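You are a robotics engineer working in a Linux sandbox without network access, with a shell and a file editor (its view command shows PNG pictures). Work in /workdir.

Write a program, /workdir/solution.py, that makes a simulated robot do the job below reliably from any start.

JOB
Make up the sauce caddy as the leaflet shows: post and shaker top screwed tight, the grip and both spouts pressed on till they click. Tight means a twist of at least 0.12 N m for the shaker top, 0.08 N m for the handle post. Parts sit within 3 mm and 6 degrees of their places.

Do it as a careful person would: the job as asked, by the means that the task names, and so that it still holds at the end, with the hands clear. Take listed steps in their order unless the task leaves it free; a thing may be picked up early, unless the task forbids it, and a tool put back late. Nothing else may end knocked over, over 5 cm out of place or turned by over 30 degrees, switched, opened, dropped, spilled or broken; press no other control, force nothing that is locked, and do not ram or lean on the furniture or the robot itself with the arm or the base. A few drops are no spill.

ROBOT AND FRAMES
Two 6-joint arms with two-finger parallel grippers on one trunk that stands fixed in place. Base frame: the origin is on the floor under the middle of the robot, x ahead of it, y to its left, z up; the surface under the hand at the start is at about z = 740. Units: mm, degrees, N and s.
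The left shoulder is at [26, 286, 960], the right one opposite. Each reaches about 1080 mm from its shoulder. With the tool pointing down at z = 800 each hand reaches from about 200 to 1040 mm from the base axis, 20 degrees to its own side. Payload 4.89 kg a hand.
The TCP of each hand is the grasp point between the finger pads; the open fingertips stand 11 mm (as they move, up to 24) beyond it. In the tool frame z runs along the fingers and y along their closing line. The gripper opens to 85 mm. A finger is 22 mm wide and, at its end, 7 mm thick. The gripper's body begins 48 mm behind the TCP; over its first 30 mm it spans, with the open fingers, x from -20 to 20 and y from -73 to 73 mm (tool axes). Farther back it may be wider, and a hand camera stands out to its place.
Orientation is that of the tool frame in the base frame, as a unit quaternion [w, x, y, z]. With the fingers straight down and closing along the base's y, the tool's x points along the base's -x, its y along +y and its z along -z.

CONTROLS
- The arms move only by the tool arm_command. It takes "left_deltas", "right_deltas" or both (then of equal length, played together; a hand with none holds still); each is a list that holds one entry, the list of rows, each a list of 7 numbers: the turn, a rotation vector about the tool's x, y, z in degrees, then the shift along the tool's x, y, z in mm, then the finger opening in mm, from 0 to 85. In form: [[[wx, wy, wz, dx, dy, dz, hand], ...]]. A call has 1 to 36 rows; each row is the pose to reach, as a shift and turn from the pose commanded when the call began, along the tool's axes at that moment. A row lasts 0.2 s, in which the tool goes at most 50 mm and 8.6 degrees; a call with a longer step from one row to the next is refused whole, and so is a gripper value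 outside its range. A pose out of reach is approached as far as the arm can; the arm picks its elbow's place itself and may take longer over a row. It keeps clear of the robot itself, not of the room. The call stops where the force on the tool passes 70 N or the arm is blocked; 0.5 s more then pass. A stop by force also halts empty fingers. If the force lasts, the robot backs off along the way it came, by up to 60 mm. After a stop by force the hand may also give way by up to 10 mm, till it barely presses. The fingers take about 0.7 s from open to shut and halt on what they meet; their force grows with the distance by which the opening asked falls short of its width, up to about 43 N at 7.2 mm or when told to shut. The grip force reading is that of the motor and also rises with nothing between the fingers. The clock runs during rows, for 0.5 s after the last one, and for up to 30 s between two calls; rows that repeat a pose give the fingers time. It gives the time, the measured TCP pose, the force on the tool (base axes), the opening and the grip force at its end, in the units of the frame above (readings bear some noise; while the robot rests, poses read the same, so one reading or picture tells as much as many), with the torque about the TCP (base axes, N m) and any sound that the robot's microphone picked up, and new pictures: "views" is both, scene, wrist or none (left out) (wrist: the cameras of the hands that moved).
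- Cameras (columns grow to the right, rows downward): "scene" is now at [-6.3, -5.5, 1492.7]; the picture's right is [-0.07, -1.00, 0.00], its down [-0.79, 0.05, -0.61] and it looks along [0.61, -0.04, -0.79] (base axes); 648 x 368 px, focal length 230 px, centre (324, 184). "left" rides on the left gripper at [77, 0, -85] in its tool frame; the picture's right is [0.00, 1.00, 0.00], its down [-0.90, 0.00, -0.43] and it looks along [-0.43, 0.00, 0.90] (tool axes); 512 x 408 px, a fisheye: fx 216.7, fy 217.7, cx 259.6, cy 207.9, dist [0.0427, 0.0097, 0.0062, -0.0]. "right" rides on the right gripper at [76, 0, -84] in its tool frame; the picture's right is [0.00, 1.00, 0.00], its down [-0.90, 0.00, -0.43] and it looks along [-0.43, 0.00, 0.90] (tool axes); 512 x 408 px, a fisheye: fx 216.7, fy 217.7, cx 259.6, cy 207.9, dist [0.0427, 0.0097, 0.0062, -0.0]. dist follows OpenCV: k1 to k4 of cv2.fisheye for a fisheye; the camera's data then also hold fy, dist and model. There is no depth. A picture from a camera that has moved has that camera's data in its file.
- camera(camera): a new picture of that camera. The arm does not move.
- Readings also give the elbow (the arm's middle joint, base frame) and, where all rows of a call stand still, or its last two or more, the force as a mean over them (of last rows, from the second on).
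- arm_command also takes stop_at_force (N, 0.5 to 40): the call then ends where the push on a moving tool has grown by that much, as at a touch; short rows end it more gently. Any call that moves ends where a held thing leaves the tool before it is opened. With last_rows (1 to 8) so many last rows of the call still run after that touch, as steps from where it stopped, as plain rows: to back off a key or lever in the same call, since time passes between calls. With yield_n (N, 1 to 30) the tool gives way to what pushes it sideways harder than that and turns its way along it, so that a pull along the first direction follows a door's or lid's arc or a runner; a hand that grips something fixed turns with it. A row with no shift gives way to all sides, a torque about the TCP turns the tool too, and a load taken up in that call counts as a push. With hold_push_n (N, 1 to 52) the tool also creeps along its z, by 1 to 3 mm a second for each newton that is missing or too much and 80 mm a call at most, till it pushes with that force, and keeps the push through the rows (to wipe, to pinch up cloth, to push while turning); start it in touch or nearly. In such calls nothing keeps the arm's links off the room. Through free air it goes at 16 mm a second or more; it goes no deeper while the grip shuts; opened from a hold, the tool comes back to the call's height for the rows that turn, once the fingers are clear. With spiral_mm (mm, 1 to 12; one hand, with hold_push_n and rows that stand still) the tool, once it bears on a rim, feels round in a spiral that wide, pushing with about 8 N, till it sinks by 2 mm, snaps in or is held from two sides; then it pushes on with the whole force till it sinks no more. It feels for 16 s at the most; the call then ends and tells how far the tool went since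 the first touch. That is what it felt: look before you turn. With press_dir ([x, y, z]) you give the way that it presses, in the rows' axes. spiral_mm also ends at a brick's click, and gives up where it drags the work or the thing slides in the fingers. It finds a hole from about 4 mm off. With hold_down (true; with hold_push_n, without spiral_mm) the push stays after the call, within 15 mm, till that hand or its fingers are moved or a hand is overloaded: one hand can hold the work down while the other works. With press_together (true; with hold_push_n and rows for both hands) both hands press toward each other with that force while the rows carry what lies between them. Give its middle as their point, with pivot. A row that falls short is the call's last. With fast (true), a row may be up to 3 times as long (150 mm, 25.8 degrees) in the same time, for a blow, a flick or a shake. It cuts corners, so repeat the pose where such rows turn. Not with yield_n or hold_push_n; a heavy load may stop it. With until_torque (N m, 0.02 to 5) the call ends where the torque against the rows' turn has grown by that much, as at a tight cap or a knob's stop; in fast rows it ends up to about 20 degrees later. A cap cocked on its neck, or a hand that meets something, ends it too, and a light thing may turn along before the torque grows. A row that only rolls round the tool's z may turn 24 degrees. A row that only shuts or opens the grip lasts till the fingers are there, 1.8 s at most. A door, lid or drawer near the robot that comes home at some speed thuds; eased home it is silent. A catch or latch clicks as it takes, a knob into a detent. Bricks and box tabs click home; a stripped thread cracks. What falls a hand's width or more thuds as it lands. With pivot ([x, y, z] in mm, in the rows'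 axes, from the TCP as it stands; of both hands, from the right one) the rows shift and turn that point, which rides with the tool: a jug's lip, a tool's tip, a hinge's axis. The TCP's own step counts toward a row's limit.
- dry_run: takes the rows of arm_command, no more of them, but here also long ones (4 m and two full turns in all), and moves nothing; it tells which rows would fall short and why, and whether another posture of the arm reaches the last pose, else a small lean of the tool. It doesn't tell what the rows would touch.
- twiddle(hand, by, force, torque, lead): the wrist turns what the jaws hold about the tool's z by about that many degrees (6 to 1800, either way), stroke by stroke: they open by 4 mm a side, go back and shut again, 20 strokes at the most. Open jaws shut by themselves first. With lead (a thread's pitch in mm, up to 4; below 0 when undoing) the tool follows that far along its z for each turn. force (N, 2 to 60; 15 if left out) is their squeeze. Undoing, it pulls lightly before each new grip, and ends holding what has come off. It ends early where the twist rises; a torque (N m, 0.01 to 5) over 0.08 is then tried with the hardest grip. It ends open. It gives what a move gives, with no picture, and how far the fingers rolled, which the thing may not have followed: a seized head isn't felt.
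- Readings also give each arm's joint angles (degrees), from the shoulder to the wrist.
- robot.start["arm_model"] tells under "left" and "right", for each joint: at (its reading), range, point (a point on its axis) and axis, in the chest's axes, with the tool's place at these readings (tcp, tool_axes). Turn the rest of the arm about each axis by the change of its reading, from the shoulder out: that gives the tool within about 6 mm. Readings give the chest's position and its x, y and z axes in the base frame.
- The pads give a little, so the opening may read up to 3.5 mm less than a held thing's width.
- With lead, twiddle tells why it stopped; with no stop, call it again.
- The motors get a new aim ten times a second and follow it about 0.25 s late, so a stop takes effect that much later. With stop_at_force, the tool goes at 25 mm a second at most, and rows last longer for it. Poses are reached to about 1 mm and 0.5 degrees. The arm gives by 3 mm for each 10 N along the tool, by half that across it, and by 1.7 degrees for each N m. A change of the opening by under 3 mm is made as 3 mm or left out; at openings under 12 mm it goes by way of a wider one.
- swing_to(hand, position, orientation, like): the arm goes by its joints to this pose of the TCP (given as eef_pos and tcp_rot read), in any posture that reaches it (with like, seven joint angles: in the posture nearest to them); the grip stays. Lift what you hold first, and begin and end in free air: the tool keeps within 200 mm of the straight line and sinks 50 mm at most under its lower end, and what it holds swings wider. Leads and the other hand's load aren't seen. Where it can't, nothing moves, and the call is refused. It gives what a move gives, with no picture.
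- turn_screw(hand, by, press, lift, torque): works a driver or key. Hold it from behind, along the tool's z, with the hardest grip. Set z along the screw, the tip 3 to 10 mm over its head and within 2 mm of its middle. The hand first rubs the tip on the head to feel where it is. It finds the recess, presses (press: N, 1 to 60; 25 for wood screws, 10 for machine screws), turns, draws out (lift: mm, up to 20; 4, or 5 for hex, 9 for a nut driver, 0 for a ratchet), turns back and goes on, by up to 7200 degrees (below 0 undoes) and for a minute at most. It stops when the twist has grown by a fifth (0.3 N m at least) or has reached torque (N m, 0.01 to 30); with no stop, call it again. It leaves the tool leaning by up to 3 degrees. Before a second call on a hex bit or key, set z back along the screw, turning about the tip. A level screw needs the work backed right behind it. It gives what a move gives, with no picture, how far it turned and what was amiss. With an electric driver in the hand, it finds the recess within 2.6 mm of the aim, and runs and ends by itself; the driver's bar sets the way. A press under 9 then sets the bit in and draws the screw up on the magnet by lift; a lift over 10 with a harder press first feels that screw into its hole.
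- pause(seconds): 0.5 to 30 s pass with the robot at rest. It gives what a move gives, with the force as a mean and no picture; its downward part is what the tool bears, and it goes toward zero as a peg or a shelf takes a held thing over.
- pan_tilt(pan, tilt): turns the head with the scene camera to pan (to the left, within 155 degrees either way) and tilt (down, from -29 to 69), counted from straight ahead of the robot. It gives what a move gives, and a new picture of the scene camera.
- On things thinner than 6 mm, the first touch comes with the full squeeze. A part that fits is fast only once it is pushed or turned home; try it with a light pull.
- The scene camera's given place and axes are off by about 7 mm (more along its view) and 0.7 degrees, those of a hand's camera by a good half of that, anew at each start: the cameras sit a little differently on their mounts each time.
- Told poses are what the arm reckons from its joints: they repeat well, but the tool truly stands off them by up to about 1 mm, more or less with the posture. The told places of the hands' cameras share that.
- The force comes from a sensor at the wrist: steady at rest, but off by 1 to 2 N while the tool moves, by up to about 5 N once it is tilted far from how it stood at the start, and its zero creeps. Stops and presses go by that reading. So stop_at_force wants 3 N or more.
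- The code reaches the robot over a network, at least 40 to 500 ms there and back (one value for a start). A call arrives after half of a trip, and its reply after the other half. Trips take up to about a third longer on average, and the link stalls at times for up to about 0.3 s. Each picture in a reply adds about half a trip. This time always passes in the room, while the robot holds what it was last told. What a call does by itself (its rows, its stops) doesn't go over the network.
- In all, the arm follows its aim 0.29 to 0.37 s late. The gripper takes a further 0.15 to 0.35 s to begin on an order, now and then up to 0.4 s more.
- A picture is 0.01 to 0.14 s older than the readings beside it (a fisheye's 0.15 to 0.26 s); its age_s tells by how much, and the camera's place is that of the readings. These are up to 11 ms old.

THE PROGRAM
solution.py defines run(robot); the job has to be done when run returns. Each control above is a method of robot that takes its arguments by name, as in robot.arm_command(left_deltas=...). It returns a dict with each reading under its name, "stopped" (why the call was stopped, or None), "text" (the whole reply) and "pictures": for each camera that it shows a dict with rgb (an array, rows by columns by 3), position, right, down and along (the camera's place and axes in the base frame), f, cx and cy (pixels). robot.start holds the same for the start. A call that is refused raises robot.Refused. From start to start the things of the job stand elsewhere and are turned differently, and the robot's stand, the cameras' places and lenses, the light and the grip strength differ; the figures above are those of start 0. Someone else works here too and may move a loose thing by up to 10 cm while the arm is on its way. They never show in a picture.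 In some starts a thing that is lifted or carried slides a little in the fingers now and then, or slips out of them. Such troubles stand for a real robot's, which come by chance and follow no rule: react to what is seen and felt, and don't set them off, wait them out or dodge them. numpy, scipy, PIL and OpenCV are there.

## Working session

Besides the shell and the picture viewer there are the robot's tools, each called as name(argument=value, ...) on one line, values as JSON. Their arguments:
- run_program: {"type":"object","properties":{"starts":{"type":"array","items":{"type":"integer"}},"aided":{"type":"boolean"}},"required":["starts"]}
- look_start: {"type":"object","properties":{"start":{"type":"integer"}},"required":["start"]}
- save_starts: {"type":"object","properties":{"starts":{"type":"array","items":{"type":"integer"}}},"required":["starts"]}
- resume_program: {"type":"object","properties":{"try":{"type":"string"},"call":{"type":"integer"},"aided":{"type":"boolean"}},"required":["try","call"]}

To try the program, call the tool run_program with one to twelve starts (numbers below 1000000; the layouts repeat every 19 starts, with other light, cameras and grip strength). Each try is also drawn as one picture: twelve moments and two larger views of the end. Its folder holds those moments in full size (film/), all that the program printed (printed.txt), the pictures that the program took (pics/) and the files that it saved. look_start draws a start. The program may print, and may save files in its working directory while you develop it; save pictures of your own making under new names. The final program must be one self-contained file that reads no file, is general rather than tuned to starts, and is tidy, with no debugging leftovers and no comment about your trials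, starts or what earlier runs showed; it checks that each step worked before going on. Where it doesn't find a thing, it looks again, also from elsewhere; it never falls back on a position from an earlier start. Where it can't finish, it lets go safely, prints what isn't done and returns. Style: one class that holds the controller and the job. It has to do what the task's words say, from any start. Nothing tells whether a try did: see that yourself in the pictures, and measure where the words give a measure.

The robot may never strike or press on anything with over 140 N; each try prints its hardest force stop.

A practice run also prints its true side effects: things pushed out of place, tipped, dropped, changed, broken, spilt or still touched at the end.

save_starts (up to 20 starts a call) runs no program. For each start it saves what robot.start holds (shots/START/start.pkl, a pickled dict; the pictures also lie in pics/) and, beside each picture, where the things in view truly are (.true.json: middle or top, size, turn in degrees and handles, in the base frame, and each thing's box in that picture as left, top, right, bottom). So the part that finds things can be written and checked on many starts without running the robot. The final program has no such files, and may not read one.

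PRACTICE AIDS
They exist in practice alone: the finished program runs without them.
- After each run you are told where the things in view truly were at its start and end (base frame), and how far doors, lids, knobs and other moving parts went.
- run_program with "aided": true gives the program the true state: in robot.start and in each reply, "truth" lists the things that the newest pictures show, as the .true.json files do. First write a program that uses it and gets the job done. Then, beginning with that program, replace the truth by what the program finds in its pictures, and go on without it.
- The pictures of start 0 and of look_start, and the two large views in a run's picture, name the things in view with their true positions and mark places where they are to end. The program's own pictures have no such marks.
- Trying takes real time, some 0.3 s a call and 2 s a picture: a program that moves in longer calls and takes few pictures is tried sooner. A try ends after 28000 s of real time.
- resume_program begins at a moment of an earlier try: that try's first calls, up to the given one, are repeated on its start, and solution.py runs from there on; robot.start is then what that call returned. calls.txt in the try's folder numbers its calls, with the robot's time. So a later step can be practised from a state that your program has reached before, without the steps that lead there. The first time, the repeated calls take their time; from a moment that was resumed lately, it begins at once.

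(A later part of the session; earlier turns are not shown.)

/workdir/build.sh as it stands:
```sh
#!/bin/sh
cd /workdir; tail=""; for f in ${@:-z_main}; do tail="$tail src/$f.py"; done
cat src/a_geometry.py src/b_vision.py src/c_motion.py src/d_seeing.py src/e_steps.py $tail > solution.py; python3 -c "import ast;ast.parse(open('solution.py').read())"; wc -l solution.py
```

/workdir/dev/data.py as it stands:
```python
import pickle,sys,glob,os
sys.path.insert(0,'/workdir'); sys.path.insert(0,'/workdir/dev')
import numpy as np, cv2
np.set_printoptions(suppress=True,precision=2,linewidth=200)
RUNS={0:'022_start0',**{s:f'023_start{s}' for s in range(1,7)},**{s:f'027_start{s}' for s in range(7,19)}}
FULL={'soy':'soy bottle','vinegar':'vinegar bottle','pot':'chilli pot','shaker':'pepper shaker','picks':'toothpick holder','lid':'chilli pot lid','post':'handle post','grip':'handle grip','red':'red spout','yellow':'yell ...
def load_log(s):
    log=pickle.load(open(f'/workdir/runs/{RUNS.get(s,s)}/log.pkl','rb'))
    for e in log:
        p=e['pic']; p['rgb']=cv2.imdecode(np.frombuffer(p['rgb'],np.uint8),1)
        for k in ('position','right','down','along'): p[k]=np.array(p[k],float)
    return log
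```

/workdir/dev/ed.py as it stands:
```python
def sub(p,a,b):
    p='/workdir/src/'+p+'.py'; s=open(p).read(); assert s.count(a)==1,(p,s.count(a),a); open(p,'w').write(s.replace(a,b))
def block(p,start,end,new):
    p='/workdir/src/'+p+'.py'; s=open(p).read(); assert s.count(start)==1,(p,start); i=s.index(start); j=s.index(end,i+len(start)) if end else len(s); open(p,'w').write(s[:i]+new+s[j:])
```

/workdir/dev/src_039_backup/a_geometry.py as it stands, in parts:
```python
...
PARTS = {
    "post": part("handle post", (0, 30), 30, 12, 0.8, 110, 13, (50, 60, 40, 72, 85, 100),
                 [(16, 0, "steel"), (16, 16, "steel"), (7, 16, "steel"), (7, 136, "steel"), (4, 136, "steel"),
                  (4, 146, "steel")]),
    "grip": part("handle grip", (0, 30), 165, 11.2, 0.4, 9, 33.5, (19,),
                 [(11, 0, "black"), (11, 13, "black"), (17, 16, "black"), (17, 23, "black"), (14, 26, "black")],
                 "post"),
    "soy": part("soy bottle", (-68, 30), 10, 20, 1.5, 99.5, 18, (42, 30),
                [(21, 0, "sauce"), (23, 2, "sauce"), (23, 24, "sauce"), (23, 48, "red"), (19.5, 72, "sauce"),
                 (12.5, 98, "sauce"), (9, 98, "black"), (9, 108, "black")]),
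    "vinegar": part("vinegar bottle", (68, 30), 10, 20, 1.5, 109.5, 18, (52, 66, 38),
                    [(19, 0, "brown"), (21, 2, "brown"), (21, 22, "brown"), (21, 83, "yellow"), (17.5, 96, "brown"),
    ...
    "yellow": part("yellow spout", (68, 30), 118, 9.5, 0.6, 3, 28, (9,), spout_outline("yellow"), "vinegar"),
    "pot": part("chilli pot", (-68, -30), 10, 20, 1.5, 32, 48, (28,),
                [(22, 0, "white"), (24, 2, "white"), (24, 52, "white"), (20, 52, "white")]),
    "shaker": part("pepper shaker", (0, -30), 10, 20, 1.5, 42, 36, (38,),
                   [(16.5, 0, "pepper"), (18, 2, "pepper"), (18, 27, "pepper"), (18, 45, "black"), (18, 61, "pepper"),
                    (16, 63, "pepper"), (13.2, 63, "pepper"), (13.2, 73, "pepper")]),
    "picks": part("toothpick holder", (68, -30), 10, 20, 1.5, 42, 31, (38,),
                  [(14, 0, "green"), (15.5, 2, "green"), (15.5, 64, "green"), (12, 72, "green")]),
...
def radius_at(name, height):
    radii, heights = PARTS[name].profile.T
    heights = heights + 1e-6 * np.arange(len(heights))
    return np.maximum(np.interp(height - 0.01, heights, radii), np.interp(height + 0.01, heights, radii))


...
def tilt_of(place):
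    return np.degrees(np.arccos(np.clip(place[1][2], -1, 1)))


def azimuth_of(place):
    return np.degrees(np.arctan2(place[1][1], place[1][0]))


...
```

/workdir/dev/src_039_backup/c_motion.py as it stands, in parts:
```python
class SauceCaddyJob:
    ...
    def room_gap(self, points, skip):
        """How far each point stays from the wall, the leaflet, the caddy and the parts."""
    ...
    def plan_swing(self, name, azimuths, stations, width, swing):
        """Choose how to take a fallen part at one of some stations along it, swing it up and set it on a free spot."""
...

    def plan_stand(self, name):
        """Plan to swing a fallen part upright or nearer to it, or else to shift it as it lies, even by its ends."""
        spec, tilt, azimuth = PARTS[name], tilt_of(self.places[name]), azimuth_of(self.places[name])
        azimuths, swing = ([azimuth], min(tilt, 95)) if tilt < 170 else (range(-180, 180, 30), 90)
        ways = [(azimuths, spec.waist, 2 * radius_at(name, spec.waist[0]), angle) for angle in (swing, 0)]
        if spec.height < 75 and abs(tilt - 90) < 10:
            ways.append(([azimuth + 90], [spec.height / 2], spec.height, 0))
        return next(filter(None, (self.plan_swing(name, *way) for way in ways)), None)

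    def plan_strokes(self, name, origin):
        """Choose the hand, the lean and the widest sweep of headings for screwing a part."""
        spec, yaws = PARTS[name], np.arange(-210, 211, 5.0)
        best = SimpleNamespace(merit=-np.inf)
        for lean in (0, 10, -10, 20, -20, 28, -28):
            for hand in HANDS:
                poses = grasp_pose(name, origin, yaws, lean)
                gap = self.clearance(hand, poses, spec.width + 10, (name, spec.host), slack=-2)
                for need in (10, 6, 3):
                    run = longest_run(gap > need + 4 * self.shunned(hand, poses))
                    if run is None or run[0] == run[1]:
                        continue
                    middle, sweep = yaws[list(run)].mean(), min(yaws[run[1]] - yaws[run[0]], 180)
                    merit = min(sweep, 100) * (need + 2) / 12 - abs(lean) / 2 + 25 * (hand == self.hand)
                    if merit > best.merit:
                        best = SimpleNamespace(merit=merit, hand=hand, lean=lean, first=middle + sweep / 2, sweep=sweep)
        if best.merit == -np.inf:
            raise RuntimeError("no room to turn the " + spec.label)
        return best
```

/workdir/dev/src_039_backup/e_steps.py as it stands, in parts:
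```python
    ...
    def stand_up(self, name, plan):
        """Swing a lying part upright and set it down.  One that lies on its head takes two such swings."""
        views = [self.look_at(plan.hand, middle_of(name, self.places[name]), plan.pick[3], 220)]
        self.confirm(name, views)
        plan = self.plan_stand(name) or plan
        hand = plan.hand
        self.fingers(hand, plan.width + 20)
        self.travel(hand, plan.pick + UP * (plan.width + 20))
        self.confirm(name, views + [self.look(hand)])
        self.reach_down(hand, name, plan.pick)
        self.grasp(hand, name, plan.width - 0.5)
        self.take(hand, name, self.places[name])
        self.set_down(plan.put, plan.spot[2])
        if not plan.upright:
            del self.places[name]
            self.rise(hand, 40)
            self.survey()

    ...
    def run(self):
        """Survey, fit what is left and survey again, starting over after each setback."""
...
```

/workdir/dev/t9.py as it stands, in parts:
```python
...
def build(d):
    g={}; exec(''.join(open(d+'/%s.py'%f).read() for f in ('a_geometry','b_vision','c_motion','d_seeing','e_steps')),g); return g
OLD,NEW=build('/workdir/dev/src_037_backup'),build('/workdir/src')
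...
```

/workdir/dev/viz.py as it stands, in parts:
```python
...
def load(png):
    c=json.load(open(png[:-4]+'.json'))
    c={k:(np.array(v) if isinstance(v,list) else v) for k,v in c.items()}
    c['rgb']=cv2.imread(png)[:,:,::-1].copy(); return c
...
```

View /tmp/a.png

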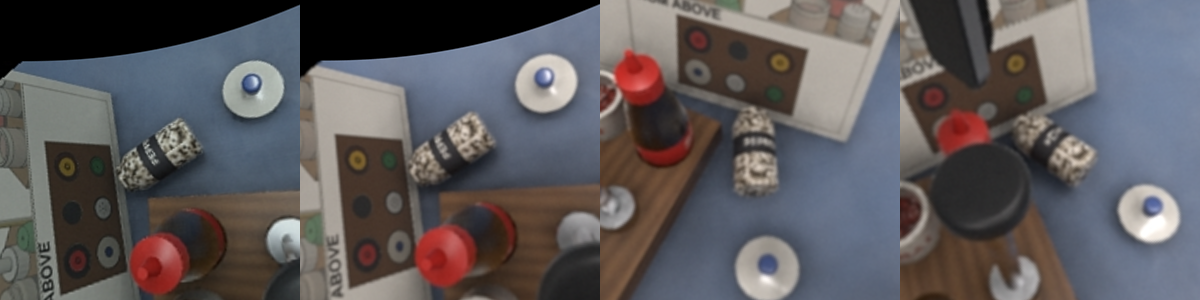

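```bash
cd /workdir/dev; cat > /tmp/e.py <<'EOF'
from ed import *
block('c_motion','    def plan_stand(self, name):','    def plan_strokes','''    def plan_stand(self, name):
        """Plan to swing a fallen part upright or nearer to it, or else to shift it as it lies, even by its ends."""
        spec, tilt, azimuth = PARTS[name], tilt_of(self.places[name]), azimuth_of(self.places[name])
        azimuths, swing = ([azimuth], min(tilt, 95)) if tilt < 170 else (np.arange(-180, 180, 30), 90)
        width, either_way = 2 * radius_at(name, spec.waist[0]), np.add.outer(azimuths, [0, 180]).ravel()
        ways = [(azimuths, spec.waist, width, swing), (either_way, spec.waist, width, 0)]
        if spec.height < 75 and abs(tilt - 90) < 10:
            ways.append((either_way - 90, [spec.height / 2], spec.height, 0))
        return next(filter(None, (self.plan_swing(name, *way) for way in ways)), None)

''')
sub('a_geometry','99.5, 18, (42, 30),','99.5, 18, (42, 30, 18),')
sub('a_geometry','109.5, 18, (52, 66, 38),','109.5, 18, (52, 66, 38, 78, 24),')
sub('a_geometry','32, 48, (28,),','32, 48, (28, 40, 14),')
sub('a_geometry','42, 36, (38,),','42, 36, (38, 52, 24, 12),')
sub('a_geometry','42, 31, (38,),','42, 31, (38, 54, 24, 12),')
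sub('e_steps','''        if not plan.upright:
''','''        if not plan.upright or name != "post":  # only the post's two ends cannot be mistaken for each other
''')
EOF
PYTHONPATH=. python3 /tmp/e.py
cat > t11.py <<'EOF'
import sys,time
from multiprocessing import Pool
from data import *
def build(d):
    g={}; exec(''.join(open(d+'/%s.py'%f).read() for f in ('a_geometry','b_vision','c_motion','d_seeing','e_steps')),g); return g
OLD,NEW=build('/workdir/dev/src_039_backup'),build('/workdir/src')
def mk(G,e):
    class R: start=dict(e['reading']); Refused=KeyError
    j=G['SauceCaddyJob'](R()); j.table,j.leaflet,j.caddy=e['room']; j.places=dict(e['places'])
    j.seated={n:G['SimpleNamespace'](fast=True) for n in e['seated']}; return j
def one(run):
    log=pickle.load(open(f'/workdir/runs/{run}/log.pkl','rb')); out=[]; rng=np.random.default_rng(int(run.split('start')[1])); G=NEW
    for n in list(G['PARTS'])[1:]:
        e=[e for e in log if e['tag']=='aim '+n]
        if not e: continue
        e=e[0]; j=mk(G,e); spec=G['PARTS'][n]; att=[a for a in G['attitudes'](n) if 45<a[0]<135]
        if not att: continue
        for _ in range(3000):
            tilt,h=att[rng.integers(len(att))]; az=rng.uniform(-180,180); c=G['caddy_point'](j.caddy,rng.uniform(-190,190),rng.uniform(-150,150),740)
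            ax=G['heading'](az)*np.sin(np.radians(tilt))+G['Z']*np.cos(np.radians(tilt)); o=np.r_[c[:2]-ax[:2]*spec.height/2,740+h]
            pts=G['solid_points'](n,(o,ax)); gap=j.room_gap(pts,()).min()
            if 0<gap<15 and c[0]>j.table[0]+20: break
        res=[]
        for g in (OLD,NEW):
            j=mk(g,e); j.places[n]=(o,ax); p=j.plan_stand(n)
            if p is None:
                hosts=[g['PARTS'][k].host for k in j.seated]
                for k in list(j.places):
                    if k!=n and (k not in j.seated or k in g['WELLS'] and k not in hosts) and np.linalg.norm((j.places[k][0]-c)[:2])-g['PARTS'][k].height<25: del j.places[k]
                p=j.plan_stand(n)
            res.append(None if p is None else round(float(p.merit)))
        out.append((run,n,res,(o,ax)))
    return out
if __name__=='__main__':
    runs=sorted(os.path.basename(p) for g in sys.argv[1:] for p in glob.glob('/workdir/runs/'+g) if os.path.exists(p+'/log.pkl'))
    with Pool(2) as p: R=sum(p.map(one,runs,1),[])
    pickle.dump(R,open('/tmp/mc.pkl','wb'))
    for n in list(NEW['PARTS'])[1:]+[None]:
        a=[r[2] for r in R if n in(None,r[1])]
        print(n,len(a),'no plan old/new',[sum(x[k] is None for x in a) for k in (0,1)],'merit<0',[sum(x[k] is not None and x[k]<0 for x in a) for k in (0,1)])
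EOF
time OMP_NUM_THREADS=1 timeout 1500 python3 t11.py '037*' '038*'
```

```text
grip 22 no plan old/new [5, 5] merit<0 [4, 5]
soy 22 no plan old/new [1, 0] merit<0 [1, 1]
vinegar 22 no plan old/new [3, 1] merit<0 [2, 1]
red 22 no plan old/new [9, 5] merit<0 [4, 5]
yellow 22 no plan old/new [2, 1] merit<0 [9, 12]
pot 21 no plan old/new [2, 1] merit<0 [4, 2]
shaker 21 no plan old/new [2, 1] merit<0 [5, 6]
picks 21 no plan old/new [2, 0] merit<0 [4, 3]
top 21 no plan old/new [3, 3] merit<0 [5, 6]
lid 21 no plan old/new [11, 5] merit<0 [5, 7]
None 215 no plan old/new [40, 22] merit<0 [43, 48]
real	3m3.753s
user	5m55.412s
sys	0m0.921s
```

```bash
cd /workdir; awk 'length>120 {print FILENAME":"FNR": "length": "$0}' src/[a-e]_*.py; ./build.sh x_dev
```

```text
1552 solution.py
```

run_program(starts=[103,48], aided=true)

```text
start 103: the program ran to its end; ended at 1157 s after 611 calls; force stops 0; side effects: none; picture: runs/040_start103/film.png
truly, at the start (base frame, mm): wooden caddy middle [515.0, 19.0, 761.0], turned 174.0 degrees; soy bottle middle [367.0, -341.0, 794.0], turned -60.0 degrees; vinegar bottle middle [630.0, -293.0, 799.0], turned -113.0 degrees; chilli pot middle [332.0, 167.0, 766.0], turned -17.0 degrees; pepper shaker middle [449.0, -154.0, 776.0], turned -11.0 degrees; toothpick holder middle [396.0, 295.0, 776.0], turned 145.0 degrees; chilli pot lid middle [522.0, -129.0, 754.0], turned 176.0 degrees; handle post middle [333.0, 52.0, 751.0], turned 157.0 degrees; handle grip middle [438.0, 161.0, 753.0], turned -53.0 degrees; red spout middle [392.0, -145.0, 756.0], turned -73.0 degrees; yellow spout middle [550.0, 137.0, 756.0], turned -82.0 degrees; shaker top middle [538.0, 263.0, 749.0], turned -150.0 degrees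; caddy leaflet middle [716.0, 45.0, 883.0], turned -90.0 degrees; clay lid middle [545.0, -463.0, 754.0], turned -90.0 degrees; light switch rocker middle [786.0, 150.0, 1243.0], turned to 7.0 degrees (shut -7.0, open 7.0); tea strainer middle [545.0, -550.0, 765.0], turned -90.0 degrees
truly, at the end (base frame, mm): wooden caddy middle [515.0, 18.0, 761.0], turned 173.0 degrees; soy bottle middle [580.0, -21.0, 804.0], turned -150.0 degrees; vinegar bottle middle [445.0, -5.0, 809.0], turned 154.0 degrees; chilli pot middle [585.0, 39.0, 776.0], turned 73.0 degrees; pepper shaker middle [519.0, 48.0, 786.0], turned -131.0 degrees; toothpick holder middle [451.0, 54.0, 786.0], turned 145.0 degrees; chilli pot lid middle [585.0, 38.0, 809.0], turned 160.0 degrees; handle post middle [511.0, -12.0, 843.0], turned -13.0 degrees; handle grip middle [511.0, -12.0, 918.0], turned -143.0 degrees; red spout middle [580.0, -21.0, 865.0], turned -19.0 degrees; yellow spout middle [445.0, -5.0, 875.0], turned 143.0 degrees; shaker top middle [519.0, 48.0, 823.0], turned -30.0 degrees; tea strainer middle [545.0, -550.0, 765.0], turned -90.0 degrees; tea tray middle [360.0, -605.0, 747.0], turned 0.0 degrees; clay lid middle [545.0, -463.0, 754.0], turned -90.0 degrees; clay cup middle [545.0, -636.0, 765.0], turned -90.0 degrees
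truly, parts that move: light switch rocker turns from -7 (shut) to 7 (open) degrees: 7 at the start, 7 to 7 on the way, 7 at the end; door lever turns from 0 (shut) to 40 (open) degrees: -0 at the start, -0 to -0 on the way, -0 at the end
Setback: the yellow spout is not where it was.
  in fetch yellow 298 left [550.5 137.6 806.1   0.1  -0.1] ['snap']
The caddy is made up.
cpu 45 pecks {'grip': 4, 'yellow': 3, 'top': 3}

start 48: the program ran to its end; ended at 905 s after 559 calls; force stops 0; side effects: none; picture: runs/040_start48/film.png
truly, at the start (base frame, mm): wooden caddy middle [436.0, -39.0, 761.0], turned 98.0 degrees; soy bottle middle [402.0, -253.0, 794.0], turned 100.0 degrees; vinegar bottle middle [603.0, -253.0, 799.0], turned -49.0 degrees; chilli pot middle [378.0, 220.0, 766.0], turned 169.0 degrees; pepper shaker middle [565.0, 78.0, 776.0], turned -64.0 degrees; toothpick holder middle [573.0, 147.0, 776.0], turned -30.0 degrees; chilli pot lid middle [718.0, -341.0, 754.0], turned 131.0 degrees; handle post middle [504.0, -246.0, 751.0], turned -103.0 degrees; handle grip middle [333.0, -202.0, 753.0], turned 71.0 degrees; red spout middle [360.0, -409.0, 756.0], turned 172.0 degrees; yellow spout middle [480.0, 178.0, 756.0], turned -82.0 degrees; shaker top middle [479.0, 245.0, 749.0], turned 87.0 degrees; light switch rocker middle [785.0, 100.0, 1243.0], turned to 7.0 degrees (shut -7.0, open 7.0); caddy leaflet middle [692.0, 18.0, 883.0], turned -90.0 degrees; clay lid middle [545.0, -513.0, 754.0], turned -90.0 degrees; tea strainer middle [545.0, -600.0, 765.0], turned -90.0 degrees
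truly, at the end (base frame, mm): wooden caddy middle [438.0, -38.0, 761.0], turned 95.0 degrees; soy bottle middle [415.0, -109.0, 804.0], turned -36.0 degrees; vinegar bottle middle [403.0, 27.0, 809.0], turned 175.0 degrees; chilli pot middle [473.0, -103.0, 776.0], turned -131.0 degrees; pepper shaker middle [469.0, -34.0, 786.0], turned 158.0 degrees; toothpick holder middle [463.0, 32.0, 786.0], turned -148.0 degrees; chilli pot lid middle [472.0, -103.0, 809.0], turned 41.0 degrees; handle post middle [408.0, -41.0, 843.0], turned -16.0 degrees; handle grip middle [408.0, -41.0, 918.0], turned 153.0 degrees; red spout middle [415.0, -109.0, 865.0], turned 91.0 degrees; yellow spout middle [403.0, 27.0, 875.0], turned 145.0 degrees; shaker top middle [469.0, -34.0, 823.0], turned -17.0 degrees; tea strainer middle [545.0, -600.0, 765.0], turned -90.0 degrees; clay lid middle [545.0, -513.0, 754.0], turned -90.0 degrees; tea tray middle [360.0, -655.0, 747.0], turned 0.0 degrees; clay cup middle [545.0, -686.0, 765.0], turned -90.0 degrees
truly, parts that move: light switch rocker turns from -7 (shut) to 7 (open) degrees: 7 at the start, 7 to 7 on the way, 7 at the end; door lever turns from 0 (shut) to 40 (open) degrees: -0 at the start, -0 to -0 on the way, -0 at the end
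The caddy is made up.
cpu 46 pecks {'grip': 7, 'red': 3, 'yellow': 4}
```

```bash
cd /workdir; sed -i 's/^SEED=.*/SEED=2; POOL=list(PARTS); NDROP=3/' src/x_drop.py; ./build.sh x_dev x_drop
```

```text
1577 solution.py
```

run_program(starts=[58,60,62,64,65,67,70,72], aided=true)

```text
start 58: the program ran to its end; ended at 1762 s after 1158 calls; force stops 0; side effects: none; picture: runs/041_start58/film.png
truly, at the start (base frame, mm): wooden caddy middle [593.0, -119.0, 761.0], turned -89.0 degrees; soy bottle middle [759.0, -380.0, 794.0], turned 110.0 degrees; vinegar bottle middle [563.0, -360.0, 799.0], turned -168.0 degrees; chilli pot middle [580.0, 54.0, 766.0], turned 121.0 degrees; pepper shaker middle [624.0, 154.0, 776.0], turned -142.0 degrees; toothpick holder middle [493.0, 18.0, 776.0], turned -85.0 degrees; chilli pot lid middle [435.0, -411.0, 754.0], turned 103.0 degrees; handle post middle [430.0, -273.0, 751.0], turned -98.0 degrees; handle grip middle [412.0, -49.0, 753.0], turned 53.0 degrees; red spout middle [353.0, -361.0, 756.0], turned 40.0 degrees; yellow spout middle [419.0, 85.0, 756.0], turned 175.0 degrees; shaker top middle [445.0, -157.0, 749.0], turned 71.0 degrees; clay lid middle [595.0, -563.0, 754.0], turned -90.0 degrees; tea strainer middle [595.0, -650.0, 765.0], turned -90.0 degrees; light switch rocker middle [835.0, 50.0, 1243.0], turned to 7.0 degrees (shut -7.0, open 7.0); caddy leaflet middle [758.0, -70.0, 883.0], turned -88.0 degrees
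truly, at the end (base frame, mm): wooden caddy middle [593.0, -120.0, 761.0], turned -88.0 degrees; soy bottle middle [622.0, -50.0, 804.0], turned -25.0 degrees; vinegar bottle middle [626.0, -186.0, 809.0], turned 57.0 degrees; chilli pot middle [562.0, -52.0, 776.0], turned 14.0 degrees; pepper shaker middle [564.0, -120.0, 786.0], turned -79.0 degrees; toothpick holder middle [565.0, -189.0, 786.0], turned -144.0 degrees; chilli pot lid middle [563.0, -52.0, 809.0], turned 13.0 degrees; handle post middle [623.0, -119.0, 843.0], turned -113.0 degrees; handle grip middle [623.0, -119.0, 918.0], turned -37.0 degrees; red spout middle [622.0, -50.0, 865.0], turned 1.0 degrees; yellow spout middle [626.0, -186.0, 875.0], turned -72.0 degrees; shaker top middle [564.0, -120.0, 823.0], turned 45.0 degrees; clay lid middle [595.0, -563.0, 754.0], turned -90.0 degrees; tea tray middle [410.0, -705.0, 747.0], turned 0.0 degrees; tea strainer middle [595.0, -650.0, 765.0], turned -90.0 degrees; clay cup middle [595.0, -736.0, 765.0], turned -90.0 degrees
truly, parts that move: light switch rocker turns from -7 (shut) to 7 (open) degrees: 7 at the start, 7 to 7 on the way, 7 at the end; door lever turns from 0 (shut) to 40 (open) degrees: -0 at the start, -0 to -0 on the way, -0 at the end
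DROP red from [ 594.8 -111.   221.9] call 269
Setback: dropped.
  in aim red 271 right [ 598.1 -107.7  990.5   45.7  -12. ] ['thud']
  true red [492.0, -172.0, 751.0] 123 | seen [ 492.8 -172.8  750.9] 123
Setback: the fingers met something over the red spout.
  in stand red 323 right [ 492.4 -174.9  771.7  102.1   34.9] ['thud']
  true red [492.0, -172.0, 751.0] 123 | seen [ 492.8 -172.8  750.9] 123
Setback: the fingers met something over the red spout.
  in stand red 377 left [ 493.7 -175.5  773.7  111.    35. ] ['thud']
  true red [492.0, -172.0, 751.0] 123 | seen [ 492.8 -172.   750.9] 123
Setback: the fingers met something over the red spout.
  in stand red 429 right [ 492.7 -175.6  770.5  107.8   35. ] ['thud']
  true red [492.0, -172.0, 751.0] 123 | seen [ 492.  -172.8  750.9] 123
Setback: the fingers met something over the red spout.
  in stand red 483 left [ 493.2 -175.6  772.1  107.1   35.1] ['thud']
  true red [492.0, -172.0, 751.0] 123 | seen [ 492.8 -172.   750.9] 123
  true red [467.0, -244.0, 756.0] 0 | seen [ 466.5 -244.8  756.5] 0
DROP yellow from [419.6  58.5  61.2] call 628
Setback: dropped.
  in aim yellow 630 right [419.8  58.5 828.2  81.4   0. ] []
  true yellow [423.0, 45.0, 761.0] 51 | seen [415.5  50.8 750.9] 123
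Setback: the fingers closed to 30.5 mm, not on the yellow spout.
  in stand yellow 685 left [416.1  52.1 766.8 -17.9  35. ] []
  true yellow [421.0, 59.0, 756.0] 0 | seen [417.   59.  750.9] 123
  true yellow [425.0, -237.0, 754.0] 90 | seen [ 425.2 -238.   754. ] 90
  true yellow [425.0, -233.0, 756.0] 0 | seen [ 424.5 -233.5  756.5] 0
DROP pot from [576.1  49.9  34.4] call 902
Setback: dropped.
  in aim pot 904 left [576.2  50.  827.8  85.1   0. ] []
  true pot [569.0, 46.0, 766.0] 0 | seen [570.   46.2 766. ] 0
The caddy is made up.
cpu 124 pecks {'grip': 4, 'yellow': 5}

start 60: the program ran to its end; ended at 432 s after 315 calls; force stops 0; side effects: none; picture: runs/041_start60/film.png
truly, at the start (base frame, mm): wooden caddy middle [697.0, -31.0, 761.0], turned -90.0 degrees; soy bottle middle [557.0, -279.0, 794.0], turned 17.0 degrees; vinegar bottle middle [803.0, -285.0, 799.0], turned 134.0 degrees; chilli pot middle [602.0, 200.0, 766.0], turned 133.0 degrees; pepper shaker middle [714.0, 249.0, 776.0], turned 146.0 degrees; toothpick holder middle [559.0, 20.0, 776.0], turned 144.0 degrees; chilli pot lid middle [627.0, -293.0, 754.0], turned -175.0 degrees; handle post middle [621.0, -202.0, 751.0], turned 180.0 degrees; handle grip middle [521.0, -111.0, 753.0], turned 115.0 degrees; red spout middle [727.0, -231.0, 756.0], turned 89.0 degrees; yellow spout middle [541.0, 82.0, 756.0], turned 179.0 degrees; shaker top middle [686.0, 162.0, 749.0], turned -141.0 degrees; caddy leaflet middle [865.0, 62.0, 883.0], turned -91.0 degrees; clay lid middle [695.0, -463.0, 754.0], turned -90.0 degrees; light switch rocker middle [936.0, 150.0, 1243.0], turned to 7.0 degrees (shut -7.0, open 7.0); tea strainer middle [695.0, -550.0,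 765.0], turned -90.0 degrees
truly, at the end (base frame, mm): wooden caddy middle [697.0, -31.0, 761.0], turned -90.0 degrees; soy bottle middle [557.0, -279.0, 794.0], turned 17.0 degrees; vinegar bottle middle [803.0, -285.0, 799.0], turned 134.0 degrees; chilli pot middle [602.0, 200.0, 766.0], turned 133.0 degrees; pepper shaker middle [714.0, 249.0, 776.0], turned 146.0 degrees; toothpick holder middle [559.0, 20.0, 776.0], turned 144.0 degrees; chilli pot lid middle [627.0, -293.0, 754.0], turned -175.0 degrees; handle post middle [780.0, -112.0, 751.0], turned 151.0 degrees; handle grip middle [521.0, -111.0, 753.0], turned 115.0 degrees; red spout middle [727.0, -231.0, 756.0], turned 89.0 degrees; yellow spout middle [541.0, 82.0, 756.0], turned 179.0 degrees; shaker top middle [686.0, 162.0, 749.0], turned -141.0 degrees; tea tray middle [510.0, -605.0, 747.0], turned 0.0 degrees; tea strainer middle [695.0, -550.0, 765.0], turned -90.0 degrees; clay lid middle [695.0, -463.0, 754.0], turned -90.0 degrees; clay cup middle [695.0, -636.0, 765.0], turned -90.0 degrees
truly, parts that move: light switch rocker turns from -7 (shut) to 7 (open) degrees: 7 at the start, 7 to 7 on the way, 7 at the end; door lever turns from 0 (shut) to 40 (open) degrees: -0 at the start, -0 to -0 on the way, -0 at the end
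Setback: the left hand fell short.
  in aim post 89 left [728.9 -33.6 936.4  -0.2   0.8] []
  true post [780.0, -112.0, 751.0] 95 | seen [ 781.  -111.8  751.7] 94
Setback: no room to take hold of the handle post.
  in survey 135 right [ 616.9 -261.8  965.    19.9    0.2] []
  true post [780.0, -112.0, 751.0] 95 | seen [ 781.  -111.   751.7] 94
Setback: no room to take hold of the handle post.
  in survey 179 right [ 616.6 -264.6  964.7  -20.3    0.3] []
  true post [780.0, -112.0, 751.0] 95 | seen [ 781.  -111.8  751.7] 94
Setback: no room to take hold of the handle post.
  in survey 223 right [ 617.9 -265.1  965.1    0.2    0.1] []
  true post [780.0, -112.0, 751.0] 95 | seen [ 781.  -111.   751.7] 94
Setback: no room to take hold of the handle post.
  in survey 267 right [ 617.7 -262.9  965.    20.     0.2] []
  true post [780.0, -112.0, 751.0] 95 | seen [ 781.  -111.   751.7] 94
Setback: no room to take hold of the handle post.
  in survey 311 right [ 616.8 -265.7  965.6  -20.    -0. ] []
Not done: handle post, handle grip, soy bottle, vinegar bottle, red spout, yellow spout, chilli pot, pepper shaker, toothpick holder, shaker top, chilli pot lid.
cpu 45 pecks {}

start 62: the program ran to its end; ended at 1263 s after 799 calls; force stops 0; side effects: none; picture: runs/041_start62/film.png
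truly, at the start (base frame, mm): wooden caddy middle [730.0, -44.0, 761.0], turned -109.0 degrees; soy bottle middle [708.0, -378.0, 794.0], turned -60.0 degrees; vinegar bottle middle [614.0, -386.0, 799.0], turned 167.0 degrees; chilli pot middle [759.0, 230.0, 766.0], turned 49.0 degrees; pepper shaker middle [681.0, 197.0, 776.0], turned -53.0 degrees; toothpick holder middle [727.0, -283.0, 776.0], turned -65.0 degrees; chilli pot lid middle [647.0, -299.0, 754.0], turned 87.0 degrees; handle post middle [576.0, -206.0, 751.0], turned 179.0 degrees; handle grip middle [584.0, 74.0, 753.0], turned -35.0 degrees; red spout middle [816.0, -309.0, 756.0], turned 82.0 degrees; yellow spout middle [587.0, -122.0, 756.0], turned 115.0 degrees; shaker top middle [766.0, 139.0, 749.0], turned 16.0 degrees; clay lid middle [745.0, -513.0, 754.0], turned -90.0 degrees; tea strainer middle [745.0, -600.0, 765.0], turned -90.0 degrees; tea tray middle [560.0, -655.0, 747.0], turned 0.0 degrees; clay cup middle [745.0, -686.0, 765.0], turned -90.0 degrees
truly, at the end (base frame, mm): wooden caddy middle [731.0, -45.0, 761.0], turned -109.0 degrees; soy bottle middle [783.0, 9.0, 804.0], turned -120.0 degrees; vinegar bottle middle [737.0, -118.0, 809.0], turned 111.0 degrees; chilli pot middle [725.0, 30.0, 776.0], turned -102.0 degrees; pepper shaker middle [704.0, -34.0, 786.0], turned 112.0 degrees; toothpick holder middle [679.0, -100.0, 786.0], turned -140.0 degrees; chilli pot lid middle [724.0, 30.0, 809.0], turned -18.0 degrees; handle post middle [759.0, -54.0, 843.0], turned 92.0 degrees; handle grip middle [759.0, -54.0, 918.0], turned -125.0 degrees; red spout middle [783.0, 9.0, 865.0], turned 20.0 degrees; yellow spout middle [737.0, -118.0, 875.0], turned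 55.0 degrees; shaker top middle [704.0, -34.0, 823.0], turned -179.0 degrees; tea tray middle [560.0, -655.0, 747.0], turned 0.0 degrees; tea strainer middle [745.0, -600.0, 765.0], turned -90.0 degrees; clay lid middle [745.0, -513.0, 754.0], turned -90.0 degrees
truly, parts that move: light switch rocker turns from -7 (shut) to 7 (open) degrees: 7 at the start, 7 to 7 on the way, 7 at the end; door lever turns from 0 (shut) to 40 (open) degrees: -0 at the start, -0 to -0 on the way, -0 at the end
DROP post from [759.2 -54.5  68. ] call 84
Setback: dropped.
  in aim post 86 right [758.8 -55.6 942.9  -0.1   0.1] []
  true post [722.0, -145.0, 778.0] 98 | seen [ 721.  -145.5  781.7] 94
DROP vinegar from [ 614.2 -385.8   46.2] call 303
Setback: dropped.
  in aim vinegar 305 right [ 614.5 -385.8  920.2   90.    -0.2] []
  true vinegar [614.0, -387.0, 799.0] 0 | seen [ 613.8 -387.   799. ] 0
DROP shaker from [667.2 -34.2  55.1] call 505
Setback: dropped.
  in aim shaker 507 left [663.  -36.8 859.2  30.   12.3] []
  true shaker [618.0, -18.0, 758.0] 90 | seen [617.5 -17.2 758. ] 90
  true shaker [573.0, -104.0, 776.0] 0 | seen [ 571.8 -104.2  776.5] 0
The caddy is made up.
cpu 75 pecks {'post': 3, 'red': 8}

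start 64: the program ran to its end; ended at 707 s after 452 calls; force stops 0; side effects: none; picture: runs/041_start64/film.png
truly, at the start (base frame, mm): wooden caddy middle [436.0, -67.0, 761.0], turned -175.0 degrees; soy bottle middle [594.0, -106.0, 794.0], turned -130.0 degrees; vinegar bottle middle [576.0, -188.0, 799.0], turned 141.0 degrees; chilli pot middle [367.0, 91.0, 766.0], turned -116.0 degrees; pepper shaker middle [470.0, 53.0, 776.0], turned -147.0 degrees; toothpick holder middle [559.0, 173.0, 776.0], turned 58.0 degrees; chilli pot lid middle [380.0, -424.0, 754.0], turned -93.0 degrees; handle post middle [426.0, -318.0, 751.0], turned 177.0 degrees; handle grip middle [367.0, -214.0, 753.0], turned 0.0 degrees; red spout middle [501.0, -229.0, 756.0], turned -167.0 degrees; yellow spout middle [441.0, 176.0, 756.0], turned -117.0 degrees; shaker top middle [588.0, 8.0, 749.0], turned -30.0 degrees; caddy leaflet middle [716.0, -55.0, 883.0], turned -90.0 degrees; clay lid middle [545.0, -563.0, 754.0], turned -90.0 degrees; tea strainer middle [545.0, -650.0, 765.0], turned -90.0 degrees; clay cup middle [545.0, -736.0, 765.0], turned -90.0 degrees
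truly, at the end (base frame, mm): wooden caddy middle [437.0, -67.0, 761.0], turned -174.0 degrees; soy bottle middle [594.0, -106.0, 794.0], turned -130.0 degrees; vinegar bottle middle [576.0, -188.0, 799.0], turned 141.0 degrees; chilli pot middle [367.0, 91.0, 766.0], turned -116.0 degrees; pepper shaker middle [470.0, 53.0, 776.0], turned -147.0 degrees; toothpick holder middle [559.0, 173.0, 776.0], turned 58.0 degrees; chilli pot lid middle [380.0, -424.0, 754.0], turned -93.0 degrees; handle post middle [440.0, -97.0, 843.0], turned -151.0 degrees; handle grip middle [476.0, -248.0, 755.0], turned -128.0 degrees; red spout middle [506.0, -231.0, 756.0], turned -168.0 degrees; yellow spout middle [441.0, 176.0, 756.0], turned -117.0 degrees; shaker top middle [588.0, 8.0, 749.0], turned -30.0 degrees; clay lid middle [545.0, -563.0, 754.0], turned -90.0 degrees; tea strainer middle [545.0, -650.0, 765.0], turned -90.0 degrees; tea tray middle [360.0, -705.0, 747.0], turned 0.0 degrees; clay cup middle [545.0, -736.0, 765.0], turned -90.0 degrees
truly, parts that move: door lever turns from 0 (shut) to 40 (open) degrees: -0 at the start, -0 to -0 on the way, -0 at the end
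DROP grip from [ 445.  -133.7  201.8] call 176
Setback: dropped.
  in aim grip 178 left [ 445.  -133.6  973.9   18.2    0.1] ['thud']
  true grip [476.0, -248.0, 755.0] 70 | seen [ 476.8 -246.2  754.9] 69
Setback: the fingers met something over the handle grip.
  in stand grip 233 right [ 473.5 -244.6  784.4  -25.8   42. ] ['thud']
  true grip [476.0, -249.0, 755.0] 70 | seen [ 476.8 -247.   754.9] 69
Setback: the fingers met something over the handle grip.
  in stand grip 286 right [ 474.  -247.   786.6  149.2  -35.4] ['thud']
  true grip [476.0, -248.0, 755.0] 70 | seen [ 476.8 -246.2  754.9] 69
Setback: the fingers met something over the handle grip.
  in stand grip 339 right [ 476.2 -247.5  789.1  -34.1   25.1] ['thud']
  true grip [476.0, -248.0, 755.0] 70 | seen [ 476.8 -246.2  754.9] 69
Setback: the fingers met something over the handle grip.
  in stand grip 394 right [ 490.3 -257.4  788.8  -32.9  -57.3] ['thud']
  true grip [476.0, -248.0, 755.0] 70 | seen [ 477.5 -247.   754.9] 69
Setback: the fingers met something over the handle grip.
  in stand grip 448 left [ 472.2 -245.9  784.2  -34.    42.1] ['thud']
Not done: handle grip, soy bottle, vinegar bottle, red spout, yellow spout, chilli pot, pepper shaker, toothpick holder, shaker top, chilli pot lid.
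cpu 42 pecks {}

start 65: the program ran to its end; ended at 1700 s after 979 calls; force stops 0; side effects: none; picture: runs/041_start65/film.png
truly, at the start (base frame, mm): wooden caddy middle [515.0, 19.0, 761.0], turned 174.0 degrees; soy bottle middle [367.0, -341.0, 794.0], turned -60.0 degrees; vinegar bottle middle [630.0, -293.0, 799.0], turned -113.0 degrees; chilli pot middle [332.0, 167.0, 766.0], turned -17.0 degrees; pepper shaker middle [449.0, -154.0, 776.0], turned -11.0 degrees; toothpick holder middle [396.0, 295.0, 776.0], turned 145.0 degrees; chilli pot lid middle [522.0, -129.0, 754.0], turned 176.0 degrees; handle post middle [333.0, 52.0, 751.0], turned 157.0 degrees; handle grip middle [438.0, 161.0, 753.0], turned -53.0 degrees; red spout middle [392.0, -145.0, 756.0], turned -73.0 degrees; yellow spout middle [550.0, 138.0, 756.0], turned -82.0 degrees; shaker top middle [538.0, 263.0, 749.0], turned -150.0 degrees; clay lid middle [545.0, -463.0, 754.0], turned -90.0 degrees; caddy leaflet middle [716.0, 45.0, 883.0], turned -90.0 degrees; tea strainer middle [545.0, -550.0, 765.0], turned -90.0 degrees; door lever middle [826.0, 512.0, 1021.0], turned to -0.0 degrees (shut 0.0, open 40.0)
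truly, at the end (base frame, mm): wooden caddy middle [514.0, 15.0, 761.0], turned 176.0 degrees; soy bottle middle [580.0, -20.0, 804.0], turned -162.0 degrees; vinegar bottle middle [444.0, -9.0, 809.0], turned 156.0 degrees; chilli pot middle [584.0, 40.0, 776.0], turned 74.0 degrees; pepper shaker middle [515.0, 44.0, 786.0], turned 3.0 degrees; toothpick holder middle [449.0, 51.0, 786.0], turned -23.0 degrees; chilli pot lid middle [584.0, 41.0, 809.0], turned -173.0 degrees; handle post middle [512.0, -15.0, 843.0], turned -18.0 degrees; handle grip middle [512.0, -15.0, 918.0], turned -139.0 degrees; red spout middle [580.0, -20.0, 865.0], turned -23.0 degrees; yellow spout middle [444.0, -9.0, 875.0], turned 154.0 degrees; shaker top middle [515.0, 44.0, 823.0], turned 154.0 degrees; tea strainer middle [545.0, -550.0, 765.0], turned -90.0 degrees; tea tray middle [360.0, -605.0, 747.0], turned 0.0 degrees; clay lid middle [545.0, -463.0, 754.0], turned -90.0 degrees; clay cup middle [545.0, -636.0, 765.0], turned -90.0 degrees
truly, parts that move: door lever turns from 0 (shut) to 40 (open) degrees: -0 at the start, -0 to -0 on the way, -0 at the end
Setback: the soy bottle slipped out of the fingers.
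  in aim soy 227 right [ 451.6 -272.3  884.6   65.8   -0.2] []
  true soy [397.0, -315.0, 794.0] 0 | seen [ 397.2 -313.5  794. ] 0
DROP yellow from [447.2  88.7 111.9] call 379
Setback: dropped.
  in aim yellow 381 left [447.4  88.8 878.2  40.6   0.2] []
  true yellow [465.0, 210.0, 756.0] 0 | seen [464.8 211.5 756.5] 0
DROP picks from [397.5 295.   20.9] call 526
Setback: dropped.
  in aim picks 528 left [397.6 295.1 827.4  90.2  -0.2] []
  true picks [398.0, 296.0, 776.0] 0 | seen [398.8 297.  776. ] 180
  true picks [393.0, 266.0, 756.0] 90 | seen [393.5 266.2 755.5] 90
  true picks [392.0, 265.0, 776.0] 0 | seen [392. 267. 776.] 0
DROP lid from [577.1 -87.6 132.2] call 864
Setback: dropped.
  in aim lid 866 left [576.8 -87.4 912.6  85.4   0. ] ['thud']
  true lid [447.0, -129.0, 754.0] 0 | seen [ 447.5 -128.2  754. ] 0
The caddy is made up.
cpu 75 pecks {'grip': 8, 'red': 7, 'picks': 3, 'top': 4}

start 67: the program ran to its end; ended at 1115 s after 711 calls; force stops 0; side effects: none; picture: runs/041_start67/film.png
truly, at the start (base frame, mm): wooden caddy middle [436.0, -39.0, 761.0], turned 98.0 degrees; soy bottle middle [402.0, -253.0, 794.0], turned 100.0 degrees; vinegar bottle middle [603.0, -253.0, 799.0], turned -49.0 degrees; chilli pot middle [378.0, 220.0, 766.0], turned 169.0 degrees; pepper shaker middle [565.0, 78.0, 776.0], turned -64.0 degrees; toothpick holder middle [573.0, 147.0, 776.0], turned -30.0 degrees; chilli pot lid middle [718.0, -341.0, 754.0], turned 131.0 degrees; handle post middle [504.0, -246.0, 751.0], turned -103.0 degrees; handle grip middle [333.0, -202.0, 753.0], turned 71.0 degrees; red spout middle [360.0, -409.0, 756.0], turned 172.0 degrees; yellow spout middle [480.0, 178.0, 756.0], turned -82.0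 degrees; shaker top middle [479.0, 245.0, 749.0], turned 87.0 degrees; caddy leaflet middle [692.0, 18.0, 883.0], turned -90.0 degrees; clay lid middle [545.0, -513.0, 754.0], turned -90.0 degrees; tea strainer middle [545.0, -600.0, 765.0], turned -90.0 degrees; clay cup middle [545.0, -686.0, 765.0], turned -90.0 degrees
truly, at the end (base frame, mm): wooden caddy middle [436.0, -39.0, 761.0], turned 98.0 degrees; soy bottle middle [417.0, -112.0, 804.0], turned -36.0 degrees; vinegar bottle middle [397.0, 24.0, 809.0], turned 176.0 degrees; chilli pot middle [475.0, -102.0, 776.0], turned 99.0 degrees; pepper shaker middle [465.0, -35.0, 786.0], turned 35.0 degrees; toothpick holder middle [456.0, 32.0, 786.0], turned -149.0 degrees; chilli pot lid middle [474.0, -103.0, 809.0], turned 41.0 degrees; handle post middle [406.0, -44.0, 843.0], turned -129.0 degrees; handle grip middle [406.0, -44.0, 918.0], turned 161.0 degrees; red spout middle [417.0, -112.0, 865.0], turned -7.0 degrees; yellow spout middle [397.0, 24.0, 875.0], turned 149.0 degrees; shaker top middle [465.0, -35.0, 823.0], turned -151.0 degrees; tea strainer middle [545.0, -600.0, 765.0], turned -90.0 degrees; clay lid middle [545.0, -513.0, 754.0], turned -90.0 degrees; tea tray middle [360.0, -655.0, 747.0], turned 0.0 degrees; clay cup middle [545.0, -686.0, 765.0], turned -90.0 degrees
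truly, parts that move: door lever turns from 0 (shut) to 40 (open) degrees: -0 at the start, -0 to -0 on the way, -0 at the end
Setback: the red spout slipped out of the fingers.
  in aim red 260 right [ 491.  -233.8  794.2   -2.   -12.1] []
  true red [493.0, -236.0, 756.0] 0 | seen [ 493.2 -236.2  756.5] 0
DROP yellow from [396.5  23.1 167. ] call 362
Setback: dropped.
  in aim yellow 364 left [396.4  23.1 933.9 -45.    0. ] []
DROP top from [478.2 247.5  21.4] call 508
Setback: dropped.
  in aim top 510 left [473.4 247.5 788.9   0.3  12.1] []
  true top [478.0, 250.0, 749.0] 0 | seen [477.5 250.5 749. ] 0
The caddy is made up.
cpu 59 pecks {'red': 3}

start 70: the program ran to its end; ended at 910 s after 537 calls; force stops 0; side effects: none; picture: runs/041_start70/film.png
truly, at the start (base frame, mm): wooden caddy middle [579.0, 52.0, 761.0], turned -103.0 degrees; soy bottle middle [450.0, -126.0, 794.0], turned -82.0 degrees; vinegar bottle middle [442.0, -223.0, 799.0], turned 180.0 degrees; chilli pot middle [493.0, 282.0, 766.0], turned 0.0 degrees; pepper shaker middle [505.0, 350.0, 776.0], turned -52.0 degrees; toothpick holder middle [453.0, 26.0, 776.0], turned -169.0 degrees; chilli pot lid middle [600.0, -230.0, 754.0], turned -106.0 degrees; handle post middle [675.0, -146.0, 751.0], turned 22.0 degrees; handle grip middle [372.0, -144.0, 753.0], turned -166.0 degrees; red spout middle [437.0, 108.0, 756.0], turned 96.0 degrees; yellow spout middle [451.0, -23.0, 756.0], turned -176.0 degrees; shaker top middle [440.0, 179.0, 749.0], turned 37.0 degrees; light switch rocker middle [836.0, 250.0, 1243.0], turned to 7.0 degrees (shut -7.0, open 7.0); clay lid middle [595.0, -363.0, 754.0], turned -90.0 degrees; caddy leaflet middle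 [762.0, 132.0, 883.0], turned -89.0 degrees; tea strainer middle [595.0, -450.0, 765.0], turned -90.0 degrees
truly, at the end (base frame, mm): wooden caddy middle [580.0, 52.0, 761.0], turned -103.0 degrees; soy bottle middle [449.0, -127.0, 794.0], turned -82.0 degrees; vinegar bottle middle [442.0, -223.0, 799.0], turned 180.0 degrees; chilli pot middle [493.0, 282.0, 766.0], turned 0.0 degrees; pepper shaker middle [505.0, 350.0, 776.0], turned -52.0 degrees; toothpick holder middle [453.0, 26.0, 776.0], turned -169.0 degrees; chilli pot lid middle [600.0, -230.0, 754.0], turned -106.0 degrees; handle post middle [609.0, 45.0, 843.0], turned 150.0 degrees; handle grip middle [781.0, -53.0, 758.0], turned 15.0 degrees; red spout middle [437.0, 108.0, 756.0], turned 96.0 degrees; yellow spout middle [451.0, -23.0, 756.0], turned -176.0 degrees; shaker top middle [440.0, 179.0, 749.0], turned 37.0 degrees; tea tray middle [410.0, -505.0, 747.0], turned 0.0 degrees; tea strainer middle [595.0, -450.0, 765.0], turned -90.0 degrees; clay cup middle [595.0, -536.0, 765.0], turned -90.0 degrees; clay teapot middle [624.0, -670.0, 776.0], turned -90.0 degrees
truly, parts that move: light switch rocker turns from -7 (shut) to 7 (open) degrees: 7 at the start, 7 to 7 on the way, 7 at the end
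DROP post from [573.8  69.6  72.4] call 88
Setback: dropped.
  in aim post 90 left [573.6  69.5 947.   30.3   0.1] []
  true post [574.0, 70.0, 843.0] 0 | seen [573.8  69.5 843. ] 0
DROP grip from [490.3 -49.7 164.3] call 241
Setback: dropped.
  in aim grip 243 left [490.5 -49.7 936.2  25.1   0.1] ['thud']
  true grip [781.0, -53.0, 758.0] 68 | seen -
Setback: not in sight: handle grip.
  in survey 301 left [460.4 -42.1 926.5  49.9   0.1] ['thud']
  true grip [781.0, -53.0, 758.0] 68 | seen -
Setback: not in sight: handle grip.
  in survey 359 left [485.1  60.1 926.7  49.8  -0. ] ['thud']
  true grip [781.0, -53.0, 758.0] 68 | seen -
Setback: not in sight: handle grip.
  in survey 415 right [455.  -83.7 927.5  50.1  -0.2] ['thud']
  true grip [781.0, -53.0, 758.0] 68 | seen -
Setback: not in sight: handle grip.
  in survey 473 left [605.3   5.8 957.5  50.2   0.2] ['thud']
  true grip [781.0, -53.0, 758.0] 68 | seen -
Setback: not in sight: handle grip.
  in survey 533 right [581.4 -89.3 956.5  49.8   0.2] ['thud']
Not done: handle grip, soy bottle, vinegar bottle, red spout, yellow spout, chilli pot, pepper shaker, toothpick holder, shaker top, chilli pot lid.
cpu 69 pecks {}

start 72: the program ran to its end; ended at 2298 s after 1406 calls; force stops 0; side effects: none; picture: runs/041_start72/film.png
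truly, at the start (base frame, mm): wooden caddy middle [687.0, -67.0, 761.0], turned -2.0 degrees; soy bottle middle [773.0, -281.0, 794.0], turned 154.0 degrees; vinegar bottle middle [688.0, -327.0, 799.0], turned -4.0 degrees; chilli pot middle [770.0, 67.0, 766.0], turned -139.0 degrees; pepper shaker middle [782.0, 212.0, 776.0], turned -85.0 degrees; toothpick holder middle [659.0, 118.0, 776.0], turned -42.0 degrees; chilli pot lid middle [779.0, -186.0, 754.0], turned 45.0 degrees; handle post middle [603.0, -196.0, 751.0], turned 171.0 degrees; handle grip middle [628.0, 50.0, 753.0], turned -86.0 degrees; red spout middle [540.0, -116.0, 756.0], turned -135.0 degrees; yellow spout middle [547.0, 46.0, 756.0], turned -22.0 degrees; shaker top middle [699.0, 188.0, 749.0], turned 155.0 degrees; clay lid middle [745.0, -513.0, 754.0], turned -90.0 degrees; tea strainer middle [745.0, -600.0, 765.0], turned -90.0 degrees; tea tray middle [560.0, -655.0, 747.0], turned 0.0 degrees; caddy leaflet middle [916.0, -5.0, 883.0], turned -90.0 degrees
truly, at the end (base frame, mm): wooden caddy middle [687.0, -66.0, 761.0], turned -2.0 degrees; soy bottle middle [621.0, -35.0, 804.0], turned 63.0 degrees; vinegar bottle middle [756.0, -38.0, 809.0], turned -162.0 degrees; chilli pot middle [618.0, -94.0, 776.0], turned -40.0 degrees; pepper shaker middle [687.0, -95.0, 786.0], turned 92.0 degrees; toothpick holder middle [755.0, -99.0, 786.0], turned -16.0 degrees; chilli pot lid middle [619.0, -94.0, 809.0], turned 15.0 degrees; handle post middle [688.0, -37.0, 843.0], turned -24.0 degrees; handle grip middle [688.0, -37.0, 918.0], turned 161.0 degrees; red spout middle [621.0, -35.0, 865.0], turned -83.0 degrees; shaker top middle [687.0, -95.0, 823.0], turned 148.0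 degrees; tea tray middle [560.0, -655.0, 747.0], turned 0.0 degrees; tea strainer middle [745.0, -600.0, 765.0], turned -90.0 degrees; clay lid middle [745.0, -513.0, 754.0], turned -90.0 degrees
truly, parts that move: light switch rocker turns from -7 (shut) to 7 (open) degrees: 7 at the start, 7 to 7 on the way, 7 at the end; door lever turns from 0 (shut) to 40 (open) degrees: -0 at the start, -0 to -0 on the way, -0 at the end
DROP grip from [707.5  35.3 134.1] call 179
Setback: dropped.
  in aim grip 181 left [707.6  35.1 906.2  43.8   0. ] ['thud']
  true grip [626.0, 64.0, 753.0] 180 | seen [627.2  63.  753. ] 180
Setback: the handle grip slipped out of the fingers.
  in stand grip 239 left [625.9  54.7 797.1  89.8  24.8] []
  true grip [621.0, 43.0, 753.0] 180 | seen [622.8  42.  753. ] 180
  true grip [610.0, 219.0, 757.0] 90 | seen [611.5 218.2 757. ] 90
  true grip [611.0, 218.0, 753.0] 0 | seen [613.8 219.8 753. ] 180
  true grip [612.0, 218.0, 757.0] 90 | seen [613.8 217.5 757. ] 90
  true grip [612.0, 198.0, 753.0] 0 | seen [613.  200.2 753. ] 180
  true grip [611.0, 199.0, 757.0] 90 | seen [611.5 198.8 757. ] 90
  true grip [612.0, 198.0, 753.0] 0 | seen [613.8 200.2 753. ] 180
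Setback: the handle grip does not come to stand free.
  in survey 659 right [ 665.7 -312.9  965.8  -20.     0.1] []
  true grip [612.0, 198.0, 753.0] 0 | seen [613.8 201.8 753. ] 180
  true grip [613.0, 197.0, 757.0] 90 | seen [615.2 196.5 757. ] 90
  true grip [612.0, 198.0, 753.0] 0 | seen [613.8 198.  753. ] 0
DROP vinegar from [ 735.3 -125.5   61.8] call 907
Setback: dropped.
  in aim vinegar 909 right [ 735.8 -125.9  935.2   27.3   -0.1] []
  true vinegar [735.0, -125.0, 829.0] 0 | seen [ 736.8 -126.   829. ] 0
Setback: the chilli pot slipped out of the fingers.
  in aim pot 1082 left [709.   48.9 888.4 -50.7  12.2] []
  true pot [645.0, 81.0, 764.0] 90 | seen [646.8  80.2 764. ] 90
  true pot [572.0, -202.0, 766.0] 0 | seen [ 571.8 -202.5  766. ] 0
The caddy is made up.
cpu 142 pecks {'post': 3, 'grip': 10, 'red': 6}
```

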